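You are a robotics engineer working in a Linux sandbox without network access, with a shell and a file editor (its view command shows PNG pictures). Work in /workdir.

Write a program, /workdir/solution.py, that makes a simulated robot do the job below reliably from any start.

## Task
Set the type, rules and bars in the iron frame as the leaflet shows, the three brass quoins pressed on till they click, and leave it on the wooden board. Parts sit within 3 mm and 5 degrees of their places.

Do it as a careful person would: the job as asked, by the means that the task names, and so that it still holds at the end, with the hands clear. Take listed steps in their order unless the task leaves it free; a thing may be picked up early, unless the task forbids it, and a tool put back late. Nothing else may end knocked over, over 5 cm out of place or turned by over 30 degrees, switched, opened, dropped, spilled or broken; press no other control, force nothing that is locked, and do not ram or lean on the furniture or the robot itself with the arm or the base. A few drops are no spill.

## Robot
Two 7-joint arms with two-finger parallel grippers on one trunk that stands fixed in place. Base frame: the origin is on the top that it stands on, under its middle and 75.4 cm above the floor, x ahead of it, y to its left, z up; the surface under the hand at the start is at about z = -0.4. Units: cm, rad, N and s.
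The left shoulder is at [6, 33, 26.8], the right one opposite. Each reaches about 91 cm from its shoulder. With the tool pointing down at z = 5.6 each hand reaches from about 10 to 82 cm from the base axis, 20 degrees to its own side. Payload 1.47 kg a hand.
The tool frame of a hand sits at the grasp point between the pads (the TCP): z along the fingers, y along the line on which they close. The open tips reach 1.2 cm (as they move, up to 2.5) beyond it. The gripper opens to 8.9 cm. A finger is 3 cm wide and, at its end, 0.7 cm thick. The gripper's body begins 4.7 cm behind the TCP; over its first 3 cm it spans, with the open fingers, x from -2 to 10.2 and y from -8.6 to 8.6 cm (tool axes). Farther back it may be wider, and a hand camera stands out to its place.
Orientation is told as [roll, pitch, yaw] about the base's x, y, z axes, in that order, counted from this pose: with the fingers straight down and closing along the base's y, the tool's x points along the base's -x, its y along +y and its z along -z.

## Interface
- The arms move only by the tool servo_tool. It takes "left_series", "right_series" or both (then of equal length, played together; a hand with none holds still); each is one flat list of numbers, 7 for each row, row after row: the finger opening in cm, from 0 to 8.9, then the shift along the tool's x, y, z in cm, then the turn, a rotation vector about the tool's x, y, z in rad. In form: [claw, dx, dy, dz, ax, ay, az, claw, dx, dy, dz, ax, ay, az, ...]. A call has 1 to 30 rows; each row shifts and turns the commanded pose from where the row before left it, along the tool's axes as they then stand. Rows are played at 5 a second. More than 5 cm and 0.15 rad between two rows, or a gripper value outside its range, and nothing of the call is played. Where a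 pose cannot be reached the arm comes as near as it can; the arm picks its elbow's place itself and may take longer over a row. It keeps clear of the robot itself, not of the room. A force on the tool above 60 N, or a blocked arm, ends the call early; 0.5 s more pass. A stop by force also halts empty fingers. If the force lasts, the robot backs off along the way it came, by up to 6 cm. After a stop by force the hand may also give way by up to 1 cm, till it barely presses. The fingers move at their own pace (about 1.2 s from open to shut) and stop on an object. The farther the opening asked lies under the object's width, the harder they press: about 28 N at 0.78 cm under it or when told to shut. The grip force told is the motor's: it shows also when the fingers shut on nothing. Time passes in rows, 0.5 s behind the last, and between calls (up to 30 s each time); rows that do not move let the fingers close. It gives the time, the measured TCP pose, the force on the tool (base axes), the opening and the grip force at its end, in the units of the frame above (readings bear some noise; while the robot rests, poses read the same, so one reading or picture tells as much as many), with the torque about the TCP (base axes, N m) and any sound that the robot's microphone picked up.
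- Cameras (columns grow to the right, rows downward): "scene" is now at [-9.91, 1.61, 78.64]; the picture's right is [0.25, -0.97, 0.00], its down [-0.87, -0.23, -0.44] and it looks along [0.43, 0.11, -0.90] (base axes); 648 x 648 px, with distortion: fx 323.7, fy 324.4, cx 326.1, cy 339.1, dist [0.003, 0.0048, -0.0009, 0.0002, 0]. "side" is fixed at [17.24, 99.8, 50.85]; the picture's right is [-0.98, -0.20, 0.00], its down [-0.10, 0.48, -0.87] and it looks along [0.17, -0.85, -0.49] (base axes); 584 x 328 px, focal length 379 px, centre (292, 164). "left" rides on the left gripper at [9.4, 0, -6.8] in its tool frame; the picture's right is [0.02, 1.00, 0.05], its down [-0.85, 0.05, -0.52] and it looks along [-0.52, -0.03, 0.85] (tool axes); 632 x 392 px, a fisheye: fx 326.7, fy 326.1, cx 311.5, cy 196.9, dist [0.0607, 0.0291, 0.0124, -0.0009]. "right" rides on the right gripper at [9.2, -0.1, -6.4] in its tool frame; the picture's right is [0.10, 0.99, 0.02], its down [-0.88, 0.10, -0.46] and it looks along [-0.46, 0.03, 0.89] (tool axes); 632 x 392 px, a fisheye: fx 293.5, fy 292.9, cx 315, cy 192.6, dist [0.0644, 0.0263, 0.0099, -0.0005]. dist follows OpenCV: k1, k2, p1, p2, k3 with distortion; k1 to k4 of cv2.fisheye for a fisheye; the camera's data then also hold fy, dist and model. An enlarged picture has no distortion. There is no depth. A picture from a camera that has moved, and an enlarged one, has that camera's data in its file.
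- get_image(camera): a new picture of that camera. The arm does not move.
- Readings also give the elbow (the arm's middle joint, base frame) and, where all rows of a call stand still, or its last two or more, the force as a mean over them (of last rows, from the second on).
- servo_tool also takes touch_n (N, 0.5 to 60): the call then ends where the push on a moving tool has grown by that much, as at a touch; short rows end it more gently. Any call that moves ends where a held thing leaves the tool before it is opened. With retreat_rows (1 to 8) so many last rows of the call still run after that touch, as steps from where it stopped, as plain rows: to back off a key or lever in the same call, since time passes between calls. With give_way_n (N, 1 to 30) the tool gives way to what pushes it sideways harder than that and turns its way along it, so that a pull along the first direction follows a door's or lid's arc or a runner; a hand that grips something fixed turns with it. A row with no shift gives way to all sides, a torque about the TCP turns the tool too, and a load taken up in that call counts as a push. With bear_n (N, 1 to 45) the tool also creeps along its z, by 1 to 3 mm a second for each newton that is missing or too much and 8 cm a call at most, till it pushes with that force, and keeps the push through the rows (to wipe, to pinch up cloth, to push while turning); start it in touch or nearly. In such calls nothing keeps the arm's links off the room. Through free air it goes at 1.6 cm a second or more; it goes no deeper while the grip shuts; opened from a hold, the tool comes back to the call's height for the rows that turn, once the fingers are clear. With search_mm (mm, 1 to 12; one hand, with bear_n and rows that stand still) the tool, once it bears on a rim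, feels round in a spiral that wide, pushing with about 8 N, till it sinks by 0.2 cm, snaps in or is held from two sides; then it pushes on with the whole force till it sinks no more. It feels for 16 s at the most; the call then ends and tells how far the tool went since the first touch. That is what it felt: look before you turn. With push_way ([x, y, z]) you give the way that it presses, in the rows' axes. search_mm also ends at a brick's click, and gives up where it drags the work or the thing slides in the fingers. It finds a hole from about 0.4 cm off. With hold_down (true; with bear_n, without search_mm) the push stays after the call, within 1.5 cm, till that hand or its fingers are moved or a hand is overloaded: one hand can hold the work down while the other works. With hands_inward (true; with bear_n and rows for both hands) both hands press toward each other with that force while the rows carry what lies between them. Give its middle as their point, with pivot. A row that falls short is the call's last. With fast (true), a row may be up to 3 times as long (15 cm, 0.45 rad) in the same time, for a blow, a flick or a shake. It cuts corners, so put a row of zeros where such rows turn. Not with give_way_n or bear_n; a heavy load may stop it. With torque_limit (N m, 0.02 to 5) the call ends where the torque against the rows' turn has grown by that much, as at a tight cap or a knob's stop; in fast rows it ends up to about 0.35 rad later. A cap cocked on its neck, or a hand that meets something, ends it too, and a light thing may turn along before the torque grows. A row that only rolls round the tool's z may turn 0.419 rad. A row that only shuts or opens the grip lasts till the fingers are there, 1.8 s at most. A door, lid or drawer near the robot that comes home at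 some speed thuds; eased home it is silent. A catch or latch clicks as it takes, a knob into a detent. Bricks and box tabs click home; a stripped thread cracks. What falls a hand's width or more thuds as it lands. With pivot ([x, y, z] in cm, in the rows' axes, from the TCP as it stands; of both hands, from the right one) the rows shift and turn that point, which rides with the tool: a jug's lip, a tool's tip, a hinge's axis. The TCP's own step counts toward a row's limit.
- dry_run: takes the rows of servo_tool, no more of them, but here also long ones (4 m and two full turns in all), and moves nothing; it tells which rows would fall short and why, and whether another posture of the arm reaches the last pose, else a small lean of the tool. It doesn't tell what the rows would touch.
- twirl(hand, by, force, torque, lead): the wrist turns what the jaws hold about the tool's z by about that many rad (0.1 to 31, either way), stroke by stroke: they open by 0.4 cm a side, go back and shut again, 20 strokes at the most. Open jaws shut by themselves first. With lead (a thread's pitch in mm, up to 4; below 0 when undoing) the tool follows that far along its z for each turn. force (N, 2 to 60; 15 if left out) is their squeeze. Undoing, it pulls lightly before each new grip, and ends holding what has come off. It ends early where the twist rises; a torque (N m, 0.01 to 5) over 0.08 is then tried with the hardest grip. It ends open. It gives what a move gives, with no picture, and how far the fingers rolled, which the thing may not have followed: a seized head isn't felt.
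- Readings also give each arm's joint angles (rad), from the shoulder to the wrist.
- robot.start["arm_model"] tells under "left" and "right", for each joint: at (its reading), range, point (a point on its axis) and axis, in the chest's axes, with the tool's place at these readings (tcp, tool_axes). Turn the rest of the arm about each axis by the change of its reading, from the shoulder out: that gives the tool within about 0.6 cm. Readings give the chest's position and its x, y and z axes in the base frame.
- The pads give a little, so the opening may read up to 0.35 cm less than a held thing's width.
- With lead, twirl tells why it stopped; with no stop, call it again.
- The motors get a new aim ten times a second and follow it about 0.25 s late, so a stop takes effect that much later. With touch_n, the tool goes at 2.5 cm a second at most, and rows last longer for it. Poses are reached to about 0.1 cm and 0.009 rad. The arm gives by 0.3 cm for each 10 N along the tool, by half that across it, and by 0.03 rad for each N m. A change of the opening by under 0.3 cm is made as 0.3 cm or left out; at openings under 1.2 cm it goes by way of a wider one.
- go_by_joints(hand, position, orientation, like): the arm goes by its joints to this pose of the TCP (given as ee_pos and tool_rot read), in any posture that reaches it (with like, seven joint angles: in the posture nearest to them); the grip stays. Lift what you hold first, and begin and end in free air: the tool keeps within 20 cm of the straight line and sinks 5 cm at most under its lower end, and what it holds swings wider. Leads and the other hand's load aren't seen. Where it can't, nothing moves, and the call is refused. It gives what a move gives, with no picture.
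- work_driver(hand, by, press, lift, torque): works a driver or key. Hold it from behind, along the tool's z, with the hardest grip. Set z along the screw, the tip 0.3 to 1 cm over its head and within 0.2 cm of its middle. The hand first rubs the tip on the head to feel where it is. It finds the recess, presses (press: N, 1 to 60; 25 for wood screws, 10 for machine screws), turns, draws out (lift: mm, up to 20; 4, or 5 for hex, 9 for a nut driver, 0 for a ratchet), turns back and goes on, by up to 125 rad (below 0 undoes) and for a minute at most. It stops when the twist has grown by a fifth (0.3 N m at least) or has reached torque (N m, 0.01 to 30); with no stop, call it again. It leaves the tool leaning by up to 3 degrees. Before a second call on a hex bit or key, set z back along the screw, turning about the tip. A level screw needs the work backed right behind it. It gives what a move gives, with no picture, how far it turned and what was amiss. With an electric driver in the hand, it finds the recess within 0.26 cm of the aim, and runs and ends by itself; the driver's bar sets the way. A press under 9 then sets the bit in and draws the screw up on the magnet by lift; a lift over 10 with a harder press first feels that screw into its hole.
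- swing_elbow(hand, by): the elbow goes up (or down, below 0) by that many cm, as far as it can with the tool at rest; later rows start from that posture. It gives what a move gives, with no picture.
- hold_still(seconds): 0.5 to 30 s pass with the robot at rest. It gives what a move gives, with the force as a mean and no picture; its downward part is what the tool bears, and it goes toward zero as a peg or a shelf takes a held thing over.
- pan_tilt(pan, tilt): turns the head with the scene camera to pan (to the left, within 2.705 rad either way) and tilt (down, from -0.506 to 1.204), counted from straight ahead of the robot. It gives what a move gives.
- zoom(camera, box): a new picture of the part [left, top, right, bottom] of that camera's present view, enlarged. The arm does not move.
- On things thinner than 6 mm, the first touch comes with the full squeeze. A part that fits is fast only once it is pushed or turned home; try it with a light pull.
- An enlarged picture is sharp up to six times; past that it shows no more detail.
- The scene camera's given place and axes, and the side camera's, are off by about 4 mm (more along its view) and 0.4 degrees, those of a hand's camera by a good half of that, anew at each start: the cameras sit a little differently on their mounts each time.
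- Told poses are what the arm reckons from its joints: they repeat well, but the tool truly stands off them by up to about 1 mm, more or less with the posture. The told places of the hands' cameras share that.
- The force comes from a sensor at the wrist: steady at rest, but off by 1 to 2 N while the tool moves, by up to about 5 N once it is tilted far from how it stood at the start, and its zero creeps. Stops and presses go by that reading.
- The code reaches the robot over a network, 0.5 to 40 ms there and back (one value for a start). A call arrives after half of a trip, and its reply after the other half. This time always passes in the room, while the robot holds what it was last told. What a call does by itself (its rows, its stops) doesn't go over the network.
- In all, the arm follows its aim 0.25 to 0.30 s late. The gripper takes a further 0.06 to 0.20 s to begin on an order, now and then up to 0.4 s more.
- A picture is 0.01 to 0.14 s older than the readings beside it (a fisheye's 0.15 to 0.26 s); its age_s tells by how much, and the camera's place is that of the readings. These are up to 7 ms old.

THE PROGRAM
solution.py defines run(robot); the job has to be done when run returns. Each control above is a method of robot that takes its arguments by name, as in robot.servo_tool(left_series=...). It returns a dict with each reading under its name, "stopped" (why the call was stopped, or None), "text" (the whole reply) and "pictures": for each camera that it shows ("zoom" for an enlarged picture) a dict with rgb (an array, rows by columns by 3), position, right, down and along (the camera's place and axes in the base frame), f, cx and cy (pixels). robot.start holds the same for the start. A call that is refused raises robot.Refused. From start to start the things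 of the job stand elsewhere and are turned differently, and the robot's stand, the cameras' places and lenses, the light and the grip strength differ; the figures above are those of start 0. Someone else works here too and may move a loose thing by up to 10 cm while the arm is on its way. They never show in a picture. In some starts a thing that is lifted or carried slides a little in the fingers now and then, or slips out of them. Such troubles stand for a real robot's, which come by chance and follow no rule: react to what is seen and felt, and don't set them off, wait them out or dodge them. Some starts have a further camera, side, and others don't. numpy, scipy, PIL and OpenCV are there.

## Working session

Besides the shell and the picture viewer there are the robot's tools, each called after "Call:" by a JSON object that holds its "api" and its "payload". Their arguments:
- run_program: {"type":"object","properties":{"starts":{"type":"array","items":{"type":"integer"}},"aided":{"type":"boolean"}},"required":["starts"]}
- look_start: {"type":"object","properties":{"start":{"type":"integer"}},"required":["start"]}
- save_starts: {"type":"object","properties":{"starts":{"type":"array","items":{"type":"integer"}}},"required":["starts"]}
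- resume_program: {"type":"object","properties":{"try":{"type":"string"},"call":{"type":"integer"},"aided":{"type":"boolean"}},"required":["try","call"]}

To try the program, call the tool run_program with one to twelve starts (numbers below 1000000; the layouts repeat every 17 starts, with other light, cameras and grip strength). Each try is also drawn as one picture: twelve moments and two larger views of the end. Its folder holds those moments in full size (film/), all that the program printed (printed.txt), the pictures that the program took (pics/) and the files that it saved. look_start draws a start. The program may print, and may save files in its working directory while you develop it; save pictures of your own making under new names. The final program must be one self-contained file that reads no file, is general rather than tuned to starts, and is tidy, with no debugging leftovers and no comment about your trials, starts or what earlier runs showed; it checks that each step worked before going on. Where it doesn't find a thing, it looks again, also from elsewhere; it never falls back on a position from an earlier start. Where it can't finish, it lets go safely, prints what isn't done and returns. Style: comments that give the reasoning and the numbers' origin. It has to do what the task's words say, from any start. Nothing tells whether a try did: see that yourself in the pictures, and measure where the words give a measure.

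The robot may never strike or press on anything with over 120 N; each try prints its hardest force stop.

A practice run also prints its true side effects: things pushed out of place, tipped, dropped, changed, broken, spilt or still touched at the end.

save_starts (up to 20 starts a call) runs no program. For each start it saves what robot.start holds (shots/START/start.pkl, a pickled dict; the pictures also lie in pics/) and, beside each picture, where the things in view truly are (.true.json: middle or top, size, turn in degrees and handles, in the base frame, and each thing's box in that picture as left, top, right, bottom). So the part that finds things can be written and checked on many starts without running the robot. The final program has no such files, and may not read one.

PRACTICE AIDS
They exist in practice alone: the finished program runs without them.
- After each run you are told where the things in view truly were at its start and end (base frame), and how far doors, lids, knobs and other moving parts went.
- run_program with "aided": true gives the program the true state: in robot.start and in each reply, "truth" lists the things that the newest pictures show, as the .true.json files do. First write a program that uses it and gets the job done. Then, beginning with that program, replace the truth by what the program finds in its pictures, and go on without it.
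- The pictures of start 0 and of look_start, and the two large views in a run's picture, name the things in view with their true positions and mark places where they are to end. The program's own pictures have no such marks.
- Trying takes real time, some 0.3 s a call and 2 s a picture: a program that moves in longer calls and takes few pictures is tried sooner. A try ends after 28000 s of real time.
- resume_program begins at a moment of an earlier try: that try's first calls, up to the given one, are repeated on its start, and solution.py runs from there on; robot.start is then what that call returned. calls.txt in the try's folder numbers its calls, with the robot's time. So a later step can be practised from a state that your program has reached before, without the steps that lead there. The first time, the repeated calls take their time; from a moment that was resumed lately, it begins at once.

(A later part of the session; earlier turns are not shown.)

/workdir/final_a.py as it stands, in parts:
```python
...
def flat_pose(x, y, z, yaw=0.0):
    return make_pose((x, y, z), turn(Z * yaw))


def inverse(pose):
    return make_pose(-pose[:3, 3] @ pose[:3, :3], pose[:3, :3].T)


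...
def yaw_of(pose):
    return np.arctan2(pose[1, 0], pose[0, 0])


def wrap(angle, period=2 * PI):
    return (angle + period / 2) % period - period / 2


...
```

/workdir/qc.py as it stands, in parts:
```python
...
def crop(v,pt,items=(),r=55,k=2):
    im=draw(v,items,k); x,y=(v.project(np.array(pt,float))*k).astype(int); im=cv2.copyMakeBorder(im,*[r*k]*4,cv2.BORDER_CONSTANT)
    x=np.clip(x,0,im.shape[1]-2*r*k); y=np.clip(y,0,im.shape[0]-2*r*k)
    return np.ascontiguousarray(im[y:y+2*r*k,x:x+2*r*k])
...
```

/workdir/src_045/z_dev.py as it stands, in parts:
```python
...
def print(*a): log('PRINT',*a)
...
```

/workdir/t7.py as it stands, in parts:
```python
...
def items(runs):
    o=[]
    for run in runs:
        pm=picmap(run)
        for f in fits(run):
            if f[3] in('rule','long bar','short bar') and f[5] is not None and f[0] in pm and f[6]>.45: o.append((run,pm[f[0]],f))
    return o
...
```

```bash
cd /workdir && sed -n 330,560p solution.py; cat runs/046_start277/pics/701_right.json; for s in $(seq 277 288); do echo "$s $(tail -1 runs/046_start$s/calls.txt)"; done
```

```text
        return to_pixels(self.picture, (points - self.eye) @ self.axes)

    def covers(self, points, margin=3):
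        pixels = self.project(points)
        limit = np.array(self.log.shape[1::-1]) - 1 - margin
        return ((pixels > margin) & (pixels < limit)).all(-1)

    def sees(self, points, blocks=()):
        seen = self.covers(points)
        for block in [*self.blocks, *blocks]:
            seen &= ~block.hides(self.eye, points)
        return seen

    def sample(self, pixels):
        return cv2.remap(self.log, np.float32(pixels), None, cv2.INTER_LINEAR,
                         borderMode=cv2.BORDER_REPLICATE)

    def colours(self, points):
        return self.sample(self.project(points)[None])[0]

    def scale(self, point):
        """Pixels per cm at that point."""
        return self.picture["f"] / np.linalg.norm(point - self.eye)


def to_pixels(camera, points):
    """Project points given in the camera's axes; enlarged pictures have no distortion."""
    flat = points[..., :2] / np.maximum(points[..., 2:], 1e-3)
    if camera.get("model") == "fisheye":
        radius = np.maximum(np.linalg.norm(flat, axis=-1, keepdims=True), 1e-9)
        angle = np.arctan(radius)
        flat = flat * angle * np.polyval([*camera["dist"][::-1], 1], angle ** 2) / radius
    focal = (camera["f"], camera.get("fy", camera["f"]))
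    return flat * focal + (camera["cx"] - 0.5, camera["cy"] - 0.5)


class Plan:
    """A square of a view, redrawn as seen from straight above at the height of `middle`."""
    CELL = 0.125

    def __init__(self, view, middle, half):
        self.view, self.middle = view, np.array(middle, float)
        self.n = fft.next_fast_len(int(2 * half / self.CELL))
        steps = (np.arange(self.n) - self.n // 2) * self.CELL
        self.grid = self.middle + np.dstack([*np.meshgrid(steps, steps), np.zeros((self.n,) * 2)])
        image = cv2.GaussianBlur(view.sample(view.project(self.grid)), (0, 0), 0.6)
        dx, dy = (cv2.Sobel(image, -1, a, 1 - a, scale=1 / 8) for a in (1, 0))
        self.slope = (dx + 1j * dy) * view.covers(self.grid)[..., None]
        self.spectra = {}

    def spectrum(self, ink):
        """Edge directions as complex numbers; doubled in angle where their sign is unknown."""
        if ink not in self.spectra:
            if ink:
                slope = self.slope @ INK[ink][:, :2].mean(1)
                field = slope / np.hypot(abs(slope), 1.5 * EDGE_STEP)
            else:
                power = (abs(self.slope) ** 2).mean(-1)
                nearby = cv2.blur(power, (5, 5))
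                field = (self.slope ** 2).mean(-1) / (np.maximum(power, 1.5 * nearby)
                                                      + (0.7 * EDGE_STEP) ** 2)
            self.spectra[ink] = fft.fft2(np.complex64(field))
        return self.spectra[ink]

    def match(self, shape, pose):
        """How well the shape's upper edges fit, for every shift of the pose across the plan."""
        eye, box = self.view.eye, shape.box(pose)
        _, up, high = box.upper_face()
        points, ways, marked = shape.edges(pose, eye)
        upper = ((points - box.middle) @ up > high / 2 - 0.6) & (abs(ways @ up) < 0.5)
        if not shape.period and abs(pose[2, 2]) < 0.7:
            upper[:] = True     # a round thing that lies has no upper edges
        points, ways, marked = points[upper], ways[upper], marked[upper]
        ways = unit(ways - (points - eye) * ways[:, 2:] / (points[:, 2:] - eye[2]))
        points = eye + (points - eye) * (self.middle[2] - eye[2]) / (points[:, 2:] - eye[2])
        cells = np.rint((points - self.middle)[:, :2] / self.CELL).astype(int) % self.n
        inward = 1j * (ways[:, 0] + 1j * ways[:, 1])
        total = np.zeros((self.n, self.n), np.complex64)
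        for ink, chosen, values in ((None, ~marked, inward ** 2), (shape.ink, marked, inward)):
            if chosen.any():
                stencil = np.zeros((self.n, self.n), np.complex64)
                np.add.at(stencil, (cells[chosen, 1], cells[chosen, 0]), values[chosen])
                total += self.spectrum(ink) * fft.fft2(stencil).conj()
        return fft.ifft2(total).real / max(1, len(points))


def resting(shape, axes, x, y, level):
    """The pose with these axes in which the shape's middle is over x, y and it lies on `level`."""
    box = shape.box(make_pose(axes=axes))
    return make_pose((x - box.middle[0], y - box.middle[1], level - box.foot), axes)


def levelled(shape, pose, level):
    """The nearest pose in which the shape lies flat on `level`."""
    box = shape.box(pose)
    axis = np.cross(box.upper_face()[1], Z)
    tipping = turn(unit(axis) * np.arcsin(np.linalg.norm(axis)))
    return resting(shape, tipping @ pose[:3, :3], *box.middle[:2], level)


def guesses(views, shape, spot, reach, plans, lie=np.eye(3), yaws=None, most=4):
    """Likely poses, with rough scores, within `reach` of a spot level with the shape's foot."""
    box = shape.box(resting(shape, lie, *spot))
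    _, up, high = box.upper_face()
    radius = np.linalg.norm((box.corners() - box.middle)[:, :2], axis=1).max()
    key = (round(box.middle[2] + up[2] * high / 2, 2), 3 * np.ceil(radius / 3))
    if key not in plans:
        plans[key] = [Plan(view, (*spot[:2], key[0]), reach + key[1] + 0.3) for view in views]
    if yaws is None:
        # Steps in which the shape's farthest point moves by 3 mm.
        period = shape.period if abs(lie[2, 2]) > 0.99 else 2 * PI
        yaws = np.linspace(0, period, max(1, int(period * radius / 0.3)), endpoint=False)
    poses = [resting(shape, turn(Z * yaw) @ lie, *spot) for yaw in yaws]
    shifts = plans[key][0].grid - plans[key][0].middle
    top, which = np.zeros(shifts.shape[:2], np.float32), np.zeros(shifts.shape[:2], int)
    for k, pose in enumerate(poses):
        score = sum(plan.match(shape, pose) for plan in plans[key]) / len(views)
        which[score > top] = k
        top = np.maximum(top, score)
    peaks = (top == cv2.dilate(top, np.ones((7, 7)))) & (top > 0.3 / len(views))
    peaks = map(tuple, np.argwhere(peaks & (abs(shifts).max(-1) <= reach)))
    return [(shifted(poses[which[cell]], shifts[cell]), top[cell])
            for cell in sorted(peaks, key=lambda cell: -top[cell])[:most]]


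def trace(view, shape, pose, reach, blocks=(), fewest=12):
    """Look across each visible edge point for the edge in the picture, up to `reach` pixels off.

    Gives the points, their normals in the picture, the offsets found (pixels), how
    sure each edge is (0 to 1), which are marked, and the share of the shape in sight.
    """
    points, ways, marked = shape.edges(pose, view.eye)
    seen = view.sees(points, blocks)
    if seen.sum() < fewest:
        return None
    points, ways, marked = points[seen], ways[seen], marked[seen]
    pixels = view.project(points)
    along = unit(view.project(points + 0.01 * ways) - pixels)
    across = np.c_[along[:, 1], -along[:, 0]]
    offsets = np.arange(-np.ceil(2 * reach) - 3, np.ceil(2 * reach) + 4) / 2
    line = pixels[:, None] + offsets[:, None] * across[:, None]
    before, middle, after = (view.sample(line + k * along[:, None]) for k in (-1.5, 0, 1.5))
    profile = (before + middle + after) / 3
    slope, askew = (profile[:, 4:] - profile[:, :-4]) / 2, (after - before)[:, 2:-2] / 3
    strength = np.linalg.norm(slope @ TONES, axis=-1) - np.linalg.norm(askew @ TONES, axis=-1)
    if marked.any():
        ink = INK[shape.ink]
        strength[marked] = (slope[marked] @ ink - abs(askew[marked] @ ink)).max(-1)
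    strength /= EDGE_STEP
    left, here, right, offsets = strength[:, :-2], strength[:, 1:-1], strength[:, 2:], offsets[3:-3]
    crest = np.where((here >= left) & (here > right), np.maximum(here, 0), 0)
    pick = np.arange(len(points)), (crest ** 0.5 * np.exp(-(offsets / reach) ** 2)).argmax(1)
    bend = np.minimum(left + right - 2 * here, -1e-6)[pick]
    found = offsets[pick[1]] + np.clip(0.25 * (left - right)[pick] / bend, -0.25, 0.25)
    sure = crest[pick] ** 2 / (crest[pick] ** 2 + 0.5)
    return points, across, found, sure, marked, seen.mean()


def pixel_slopes(view, points, across):
    """How many pixels each point moves across its edge per cm along the base's axes."""
    pixels = view.project(points)
    return np.stack([((view.project(points + 0.01 * way) - pixels) * across).sum(1) / 0.01
                     for way in (X, Y, Z)], 1)


# The motions that a fit may use, each a shift and a turn.
ANY_WAY = np.eye(6)
FLAT, ANY_HEIGHT = ANY_WAY[[0, 1, 5]], ANY_WAY[[0, 1, 2, 5]]


def refine(views, shape, pose, free=FLAT, blocks=(), reaches=(.22, .15, .1, .08)):
    """Draw the pose onto the edges in the views by the motions listed in `free`."""
    if not shape.period:
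        spin = np.r_[0, 0, 0, pose[:3, 2]]
        free = free - np.outer(free @ spin, spin)
    for reach in reaches:
        middle = shape.box(pose).middle
        normal, wanted = 0.1 * np.eye(len(free)), np.zeros(len(free))
        for view in views:
            pixels = max(1.3, reach * view.scale(middle))
            traced = trace(view, shape, pose, pixels, blocks)
            if traced:
                points, across, found, sure, marked, _ = traced
                slopes = pixel_slopes(view, points, across)
                slopes = np.c_[slopes, np.cross(points - middle, slopes)] @ free.T
                weighted = slopes.T * sure * (1 + marked) / (1 + (1.5 * found / pixels) ** 2)
                normal += weighted @ slopes
                wanted += weighted @ found
        step = np.linalg.solve(normal, wanted) @ free
        pose = make_pose(middle + step[:3], turn(step[3:])) @ shifted(pose, -middle)
    return pose


def right_colour(view, shape, pose, blocks):
    """Whether a block's faces in sight have roughly the colour of its stuff."""
    box = Box(pose, shape.size * (-.5, -.5, 0), (*shape.size[:2] / 2, min(shape.size[2], BODY)))
    pairs = np.array(list(itertools.product(np.linspace(-.8, .8, 6), repeat=2)))
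    spots = np.zeros((0, 3))
    for axis, sign in itertools.product(range(3), (-1, 1)):
        face = box.middle + (np.insert(pairs, axis, sign, 1) * box.half) @ box.axes.T
        spots = np.r_[spots, face[unit(view.eye - face) @ box.axes[:, axis] * sign > 0.2]]
    spots = spots[view.sees(spots, blocks)]
    if shape.stuff == "iron" or len(spots) < 5:
        return True
    red, green, blue = view.colours(spots).T
    # Iron and paper are grey, give or take 0.1 of colour cast; wood is well beyond that.
    if shape.stuff == "hardwood":
        return np.percentile(red - green, 70) > 0.09
    return np.percentile(red - blue, 85) > 0.2


def brassiness(view, shape, pose, blocks):
    """From 0 to 1: how much of a quoin's area is yellower than what lies round it."""
    middle, axis = apply(pose, Z * shape.size[2] / 2), pose[:3, 2]
    sight = unit(middle - view.eye)
    aside = unit(np.cross(sight, axis + 1e-6))
    radii, heights = np.transpose(QUOIN_PROFILE)
    up, out = np.mgrid[0.2:3:0.3, -0.7:0.8:0.35].reshape(2, -1, 1)
    spots = pose[:3, 3] + up * axis + out * np.interp(up, heights, radii) * aside
    spots = spots[view.sees(spots - 0.7 * sight, blocks)]
    if len(spots) < 5:
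        return 0.0
    angles = np.linspace(0, 2 * PI, 24)[:, None]
    ring = middle + 2.2 * (np.cos(angles) * aside + np.sin(angles) * np.cross(sight, aside))
    excess = view.colours(spots) @ YELLOW - np.percentile(view.colours(ring) @ YELLOW, 75)
    return np.clip(excess / 0.3, 0, 1).mean()


def judge(view, shape, pose, blocks=()):
    """From 0 to 1: how well the view bears out the shape at that pose."""
    reach = max(1.3, 0.08 * view.scale(pose[:3, 3]))
{"position": [36.71, -20.72, 15.48], "right": [-0.5694, -0.8221, 0.0017], "down": [-0.7153, 0.4964, 0.4919], "along": [-0.4053, 0.279, -0.8706], "f": 331.0, "cx": 314.3, "cy": 193.9, "fy": 330.4, "dist": [0.0364, 0.0396, 0.0093, 0.0009], "model": "fisheye", "age_s": 0.221}277 670 946.3 s servo_tool
278 710 1049.2 s servo_tool
279 697 989.2 s servo_tool
280 758 1154.9 s servo_tool
281 727 999.4 s servo_tool
282 871 1225.2 s servo_tool
283 687 930.4 s servo_tool
284 691 972.1 s servo_tool
285 728 1002.3 s servo_tool
286 734 1015.8 s servo_tool
287 712 967.7 s servo_tool
288 668 981.3 s servo_tool
```

Call:
{"api": "run_program", "payload": {"starts": [289,290,291,292]}}

```text
start 289: the program ran to its end; ended at 1155 s after 765 calls; force stops 0; side effects: none; picture: runs/047_start289/film.png
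truly, at the start (base frame, cm): iron frame middle [30.3, 12.7, 1.5], turned -98.0 degrees; wooden board top [32.2, 12.4, -0.4], turned -98.0 degrees; wooden rule middle [36.5, -11.3, 1.7], turned -103.0 degrees; star ornament middle [36.1, 34.3, 1.7], turned -2.0 degrees; wood letter n middle [43.3, 48.3, 1.7], turned -86.0 degrees; wood letter e middle [35.2, 39.1, 1.7], turned 103.0 degrees; wood letter p middle [37.2, 48.3, 1.7], turned -109.0 degrees; wood letter o middle [40.3, 27.1, 1.7], turned -92.0 degrees; star ornament middle [28.9, 35.6, 1.7], turned 64.0 degrees; wooden rule middle [34.4, -8.6, 1.7], turned 75.0 degrees; wood letter o middle [43.1, 38.1, 1.7], turned 131.0 degrees; wood letter i middle [26.1, 29.7, 1.7], turned -98.0 degrees; wood letter d middle [46.6, 15.9, 1.7], turned 82.0 degrees; wood letter u middle [12.0, 41.9, 0.8], turned -104.0 degrees; wood letter t middle [45.5, 22.3, 1.7], turned 42.0 degrees; wood letter s middle [28.6, 42.1, 1.7], turned -95.0 degrees
truly, at the end (base frame, cm): iron frame middle [30.3, 12.7, 1.5], turned -98.0 degrees; wooden board top [32.2, 12.4, -0.4], turned -98.0 degrees; wooden rule middle [27.2, 14.8, 2.2], turned -98.0 degrees; star ornament middle [35.6, 20.7, 2.2], turned 82.0 degrees; wood letter n middle [35.2, 18.1, 2.2], turned -98.0 degrees; wood letter e middle [34.8, 15.2, 2.2], turned -98.0 degrees; wood letter p middle [34.5, 12.5, 2.2], turned -98.0 degrees; wood letter o middle [34.1, 9.5, 2.2], turned -98.0 degrees; star ornament middle [33.7, 6.9, 2.2], turned 82.0 degrees; wooden rule middle [32.2, 14.2, 2.2], turned 82.0 degrees; wood letter o middle [30.5, 20.9, 2.2], turned 82.0 degrees; wood letter i middle [30.2, 18.6, 2.2], turned -98.0 degrees; wood letter d middle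 [29.9, 16.3, 2.2], turned -98.0 degrees; wood letter u middle [29.5, 13.3, 2.2], turned -98.0 degrees; wood letter t middle [29.2, 10.5, 2.2], turned -98.0 degrees; wood letter s middle [28.8, 7.8, 2.2], turned -98.0 degrees
the fingers did not close on the rule
the quoin did not come along
The forme is set and all three quoins have clicked.

start 290: the program ran to its end; ended at 1103 s after 734 calls; force stops 0; side effects: none; picture: runs/047_start290/film.png
truly, at the start (base frame, cm): iron frame middle [27.2, -17.5, 0.9], turned -91.0 degrees; wooden board top [29.1, -17.5, -1.0], turned -91.0 degrees; wooden rule middle [37.3, -37.1, 1.0], turned 83.0 degrees; star ornament middle [35.3, 0.6, 1.0], turned -30.0 degrees; wood letter n middle [38.0, 8.9, 1.0], turned -166.0 degrees; wood letter e middle [3.0, 17.1, 0.2], turned -134.0 degrees; wood letter p middle [28.8, 11.6, 1.0], turned 16.0 degrees; wood letter o middle [41.6, -4.3, 1.0], turned -39.0 degrees; star ornament middle [21.3, 4.6, 1.0], turned -54.0 degrees; wooden rule middle [34.3, -39.2, 1.0], turned 89.0 degrees; wood letter o middle [38.4, 15.2, 1.0], turned 150.0 degrees; wood letter i middle [21.3, -1.6, 1.0], turned -91.0 degrees; wood letter d middle [28.8, -1.7, 1.0], turned -91.0 degrees; wood letter u middle [11.1, 9.3, 0.2], turned 12.0 degrees; wood letter t middle [26.5, 16.8, 1.0], turned -79.0 degrees; wood letter s middle [40.2, -10.3, 1.0], turned 98.0 degrees
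truly, at the end (base frame, cm): iron frame middle [27.2, -17.5, 0.9], turned -91.0 degrees; wooden board top [29.1, -17.5, -1.0], turned -91.0 degrees; wooden rule middle [33.9, -15.9, 1.5], turned 89.0 degrees; star ornament middle [31.5, -8.9, 1.5], turned -91.0 degrees; wood letter n middle [31.4, -11.6, 1.5], turned 89.0 degrees; wood letter e middle [31.4, -14.5, 1.5], turned -91.0 degrees; wood letter p middle [31.4, -17.1, 1.5], turned -91.0 degrees; wood letter o middle [31.3, -20.2, 1.5], turned -91.0 degrees; star ornament middle [31.3, -22.8, 1.5], turned -91.0 degrees; wooden rule middle [23.9, -15.8, 1.5], turned 89.0 degrees; wood letter o middle [26.5, -9.4, 1.5], turned 89.0 degrees; wood letter i middle [26.4, -11.7, 1.5], turned -91.0 degrees; wood letter d middle [26.4, -13.9, 1.5], turned -91.0 degrees; wood letter u middle [26.4, -17.0, 1.5], turned -91.0 degrees; wood letter t middle [26.3, -19.8, 1.5], turned -91.0 degrees; wood letter s middle [26.3, -22.5, 1.5], turned 89.0 degrees
the star is not where it was
The forme is set and all three quoins have clicked.

start 291: the program ran to its end; ended at 940 s after 671 calls; force stops 0; side effects: none; picture: runs/047_start291/film.png
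truly, at the start (base frame, cm): iron frame middle [30.7, -6.3, 1.8], turned -77.0 degrees; wooden board top [32.6, -5.9, -0.1], turned -77.0 degrees; wooden rule middle [45.5, -25.6, 1.9], turned 104.0 degrees; star ornament middle [26.7, 17.0, 1.9], turned 117.0 degrees; wood letter n middle [41.6, 9.0, 1.9], turned -129.0 degrees; wood letter e middle [35.8, 11.7, 1.9], turned 14.0 degrees; wood letter p middle [25.4, 27.9, 1.9], turned 95.0 degrees; wood letter o middle [32.8, 29.9, 1.9], turned 136.0 degrees; star ornament middle [5.7, 10.1, 1.1], turned -86.0 degrees; wooden rule middle [42.3, -24.7, 1.9], turned 105.0 degrees; wood letter o middle [17.1, 26.5, 1.9], turned 96.0 degrees; wood letter i middle [21.2, 7.6, 1.9], turned -77.0 degrees; wood letter d middle [28.6, 9.3, 1.9], turned -77.0 degrees; wood letter u middle [32.7, 22.0, 1.9], turned 104.0 degrees; wood letter t middle [41.7, 15.1, 1.9], turned 23.0 degrees; wood letter s middle [16.4, 21.2, 1.9], turned 103.0 degrees
truly, at the end (base frame, cm): iron frame middle [30.8, -6.2, 1.8], turned -77.0 degrees; wooden board top [32.6, -5.9, -0.1], turned -77.0 degrees; wooden rule middle [27.1, -5.4, 2.4], turned 103.0 degrees; star ornament middle [32.9, 3.1, 2.4], turned 103.0 degrees; wood letter n middle [33.5, 0.5, 2.4], turned -77.0 degrees; wood letter e middle [34.1, -2.3, 2.4], turned -77.0 degrees; wood letter p middle [34.7, -4.9, 2.4], turned -77.0 degrees; wood letter o middle [28.1, 1.4, 2.4], turned 103.0 degrees; star ornament middle [36.0, -10.5, 2.4], turned -77.0 degrees; wooden rule middle [32.0, -4.2, 2.4], turned 103.0 degrees; wood letter o middle [35.4, -7.9, 2.4], turned 103.0 degrees; wood letter i middle [28.6, -0.8, 2.4], turned -77.0 degrees; wood letter d middle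 [29.1, -3.0, 2.4], turned -77.0 degrees; wood letter u middle [29.8, -6.0, 2.4], turned -77.0 degrees; wood letter t middle [30.5, -8.8, 2.4], turned -77.0 degrees; wood letter s middle [31.1, -11.4, 2.4], turned 103.0 degrees
The forme is set and all three quoins have clicked.

start 292: the program ran to its end; ended at 1029 s after 753 calls; force stops 0; side effects: none; picture: runs/047_start292/film.png
truly, at the start (base frame, cm): iron frame middle [27.5, 2.7, 1.8], turned -86.0 degrees; wooden board top [29.5, 2.9, 0.0], turned -86.0 degrees; wooden rule middle [38.8, -19.7, 2.0], turned 104.0 degrees; star ornament middle [28.2, 26.6, 2.0], turned -49.0 degrees; wood letter n middle [35.7, 38.0, 2.0], turned -96.0 degrees; wood letter e middle [35.5, 25.5, 2.0], turned 47.0 degrees; wood letter p middle [41.4, 14.7, 2.0], turned 95.0 degrees; wood letter o middle [17.8, 35.6, 2.0], turned 21.0 degrees; star ornament middle [20.0, 26.2, 2.0], turned -96.0 degrees; wooden rule middle [35.4, -20.1, 2.0], turned 99.0 degrees; wood letter o middle [35.9, 19.3, 2.0], turned 6.0 degrees; wood letter i middle [20.1, 18.3, 2.0], turned -86.0 degrees; wood letter d middle [28.0, 18.8, 2.0], turned -86.0 degrees; wood letter u middle [32.4, 31.4, 2.0], turned -169.0 degrees; wood letter t middle [19.3, 30.7, 2.0], turned 101.0 degrees; wood letter s middle [42.2, 6.3, 2.0], turned 76.0 degrees
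truly, at the end (base frame, cm): iron frame middle [27.5, 2.8, 1.8], turned -86.0 degrees; wooden board top [29.5, 2.9, 0.0], turned -86.0 degrees; wooden rule middle [24.1, 4.2, 2.5], turned 94.0 degrees; star ornament middle [31.1, 11.7, 2.5], turned -86.0 degrees; wood letter n middle [31.3, 9.0, 2.5], turned -86.0 degrees; wood letter e middle [31.5, 6.1, 2.5], turned -86.0 degrees; wood letter p middle [31.7, 3.4, 2.5], turned -86.0 degrees; wood letter o middle [26.2, 10.8, 2.5], turned -86.0 degrees; star ornament middle [32.0, -2.3, 2.5], turned -86.0 degrees; wooden rule middle [29.1, 4.5, 2.5], turned 94.0 degrees; wood letter o middle [31.8, 0.4, 2.5], turned -86.0 degrees; wood letter i middle [26.3, 8.5, 2.5], turned -86.0 degrees; wood letter d middle [26.5, 6.3, 2.5], turned -86.0 degrees; wood letter u middle [26.7, 3.2, 2.5], turned -86.0 degrees; wood letter t middle [26.8, 0.3, 2.5], turned -86.0 degrees; wood letter s middle [27.0, -2.3, 2.5], turned 94.0 degrees
the short bar is not where it was
The forme is set and all three quoins have clicked.
```

```bash
cd /workdir && n=$(grep -n "^PLACES" solution.py | head -1 | cut -d: -f1); sed -n "$((n-40)),$((n+4))p" solution.py
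```

```text
        view = View(picture, self.outline())
        view.correct(self.camera_error)
        return view


# ---------------------------------------------------------------- what lies where

class Part:
    """A part.  Its pose is in the base frame or, while it is held or set, the tool's or frame's."""

    def __init__(self, kind, pose):
        self.kind, self.shape, self.pose = kind, SHAPES[kind], pose

    def box(self, grow=0.0):
        return self.shape.box(self.pose, grow)

    def face_up(self):
        return self.pose[2, 2] > abs(self.pose[2, :2]).max()


def leaflet():
    """The parts at their places in the frame, in the order of the leaflet's steps 2 to 10."""
    places, down = [], 0.0

    def put(kind, right, down, yaw=0.0):
        places.append(Part(kind, flat_pose(CORNER[0] + right, CORNER[1] - down, BED, yaw)))

    for line in ("rule", "star,N,E,P,O,star", "rule", "O,I,D,U,T,S", "rule"):
        right = 0.0
        for kind in line.split(","):
            width, depth, _ = SHAPES[kind].size
            put(kind, right + width / 2, down + depth / 2)
            right += width
        down += depth
    half = SHAPES["long bar"].size[1] / 2
    put("long bar", right / 2, down + half)
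    put("short bar", right + half, down / 2, PI / 2)
    return places + [Part("quoin", flat_pose(x, y, BED)) for x, y in PINS]


PLACES = leaflet()


class Bench:
    """Keeps track of the frame, the loose parts and the parts that are set."""
```

```bash
cd /workdir && OMP_NUM_THREADS=1 python3 -B - <<'E'
import numpy as np, solution as S, glob
from PIL import Image, ImageDraw
ends={
289:((30.3,12.7,-98),"rule 27.2 14.8 -98;star 35.6 20.7 82;N 35.2 18.1 -98;E 34.8 15.2 -98;P 34.5 12.5 -98;O 34.1 9.5 -98;star 33.7 6.9 82;rule 32.2 14.2 82;O 30.5 20.9 82;I 30.2 18.6 -98;D 29.9 16.3 -98;U 29.5 13.3 -98;T 29.2 10.5 -98;S 28.8 7.8 -98"),
290:((27.2,-17.5,-91),"rule 33.9 -15.9 89;star 31.5 -8.9 -91;N 31.4 -11.6 89;E 31.4 -14.5 -91;P 31.4 -17.1 -91;O 31.3 -20.2 -91;star 31.3 -22.8 -91;rule 23.9 -15.8 89;O 26.5 -9.4 89;I 26.4 -11.7 -91;D 26.4 -13.9 -91;U 26.4 -17.0 -91;T 26.3 -19.8 -91;S 26.3 -22.5 89"),
291:((30.8,-6.2,-77),"rule 27.1 -5.4 103;star 32.9 3.1 103;N 33.5 0.5 -77;E 34.1 -2.3 -77;P 34.7 -4.9 -77;O 28.1 1.4 103;star 36.0 -10.5 -77;rule 32.0 -4.2 103;O 35.4 -7.9 103;I 28.6 -0.8 -77;D 29.1 -3.0 -77;U 29.8 -6.0 -77;T 30.5 -8.8 -77;S 31.1 -11.4 103"),
292:((27.5,2.8,-86),"rule 24.1 4.2 94;star 31.1 11.7 -86;N 31.3 9.0 -86;E 31.5 6.1 -86;P 31.7 3.4 -86;O 26.2 10.8 -86;star 32.0 -2.3 -86;rule 29.1 4.5 94;O 31.8 0.4 -86;I 26.3 8.5 -86;D 26.5 6.3 -86;U 26.7 3.2 -86;T 26.8 0.3 -86;S 27.0 -2.3 94")}
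for s,((x,y,a),txt) in ends.items():
    F=S.inverse(S.flat_pose(x,y,0,np.radians(a))); out=[]
    for item in txt.split(';'):
        k,px,py,pa=item.split(); P=F@S.flat_pose(float(px),float(py),0,np.radians(float(pa)))
        d,pl=min(((np.linalg.norm((P-p.pose)[:2,3]),p) for p in S.PLACES if p.kind==k),key=lambda t:t[0])
        out.append((10*d,abs(np.degrees(S.wrap(S.yaw_of(P)-S.yaw_of(pl.pose),pl.shape.period))),k))
    print(s,'worst %.1f mm (%s), worst turn %.0f deg'%(max(out)[0],max(out)[2],max(o[1] for o in out)))
W=Image.new('RGB',(1200,960))
for k,s in enumerate(ends):
    im=Image.open(sorted(glob.glob(f'runs/047_start{s}/film/*.png'))[-1]).convert('RGB'); w,h=im.size
    c=im.crop((int(w*.33),int(h*.35),int(w*.68),int(h*.63))).resize((600,480),Image.LANCZOS)
    ImageDraw.Draw(c).text((4,4),str(s),fill=(255,255,0)); W.paste(c,(600*(k%2),480*(k//2)))
W.save('end_d.png')
E
cmp solution.py final_a.py && cmp solution.py runs/047_start289/solution.py && echo unchanged; sed -n 1609,1641p solution.py
```

```text
289 worst 1.0 mm (O), worst turn 0 deg
290 worst 0.8 mm (P), worst turn 0 deg
291 worst 1.2 mm (star), worst turn 0 deg
292 worst 1.5 mm (star), worst turn 0 deg
unchanged
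    def carry(self, goal):
        """Bring the held part over the goal, and look there how it sits in the fingers."""
        (arm, _, width, _, _), part = self.held
        over = goal @ inverse(part.pose)
        over[2, 3] = max(pose[2, 3] - part.shape.box(pose @ part.pose).foot
                         for pose in (arm.aim, over)) + self.level + CLEAR
        arm.load = np.linalg.norm(part.box().corners()[:, :2], axis=1).max()
        arrived = arm.travel(over, over[2, 3], step=2.5)
        arm.load = 0.0
        if not arrived or not arm.holds(width):
            raise Trouble(f"the {part.kind} did not come along")
        return self.check_hold()

    def check_hold(self):
        """See how far the held part has slid down between the pads; gives the view.

        A rule or bar runs straight under the camera, so its depth is left to touch.
        """
        arm, part = self.held[0].arm, self.held[1]
        view, shape, was, closing = arm.look(), part.shape, arm.pose @ part.pose, arm.pose[:3, 1]
        fingers, view.blocks = view.blocks, []      # the camera looks in between the pads
        down = unit(closing * closing[2] - Z)
        free = np.array([[*closing, 0, 0, 0], [*down, 0, 0, 0], [0, 0, 0, *down]])
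        poses = [refine([view], shape, shifted(was, down * far), free)
                 for far in np.linspace(0, 1.2, 7)]
        pose, score = best((pose, judge(view, shape, pose) - 0.1 * mismatch(pose, was)[0])
                           for pose in poses)
        slide = (pose - was)[:3, 3] @ down
        if score > LIKELY and slide > 0.2 and not shape.slender:
            part.pose = inverse(arm.pose) @ shifted(was, slide * down)
        view.blocks = fingers + [shape.box(arm.pose @ part.pose, 0.2)]
        return view
```

View /workdir/end_d.png

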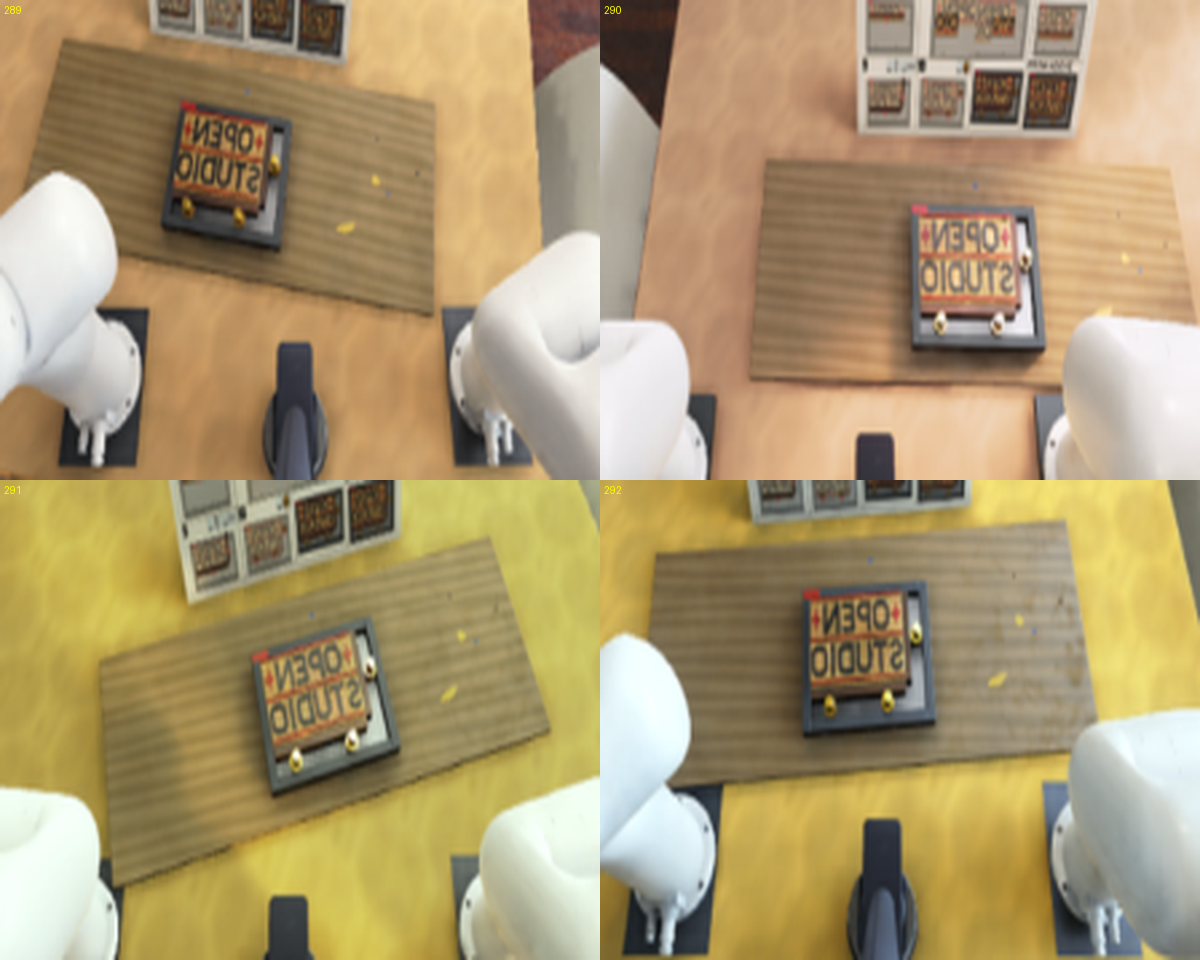

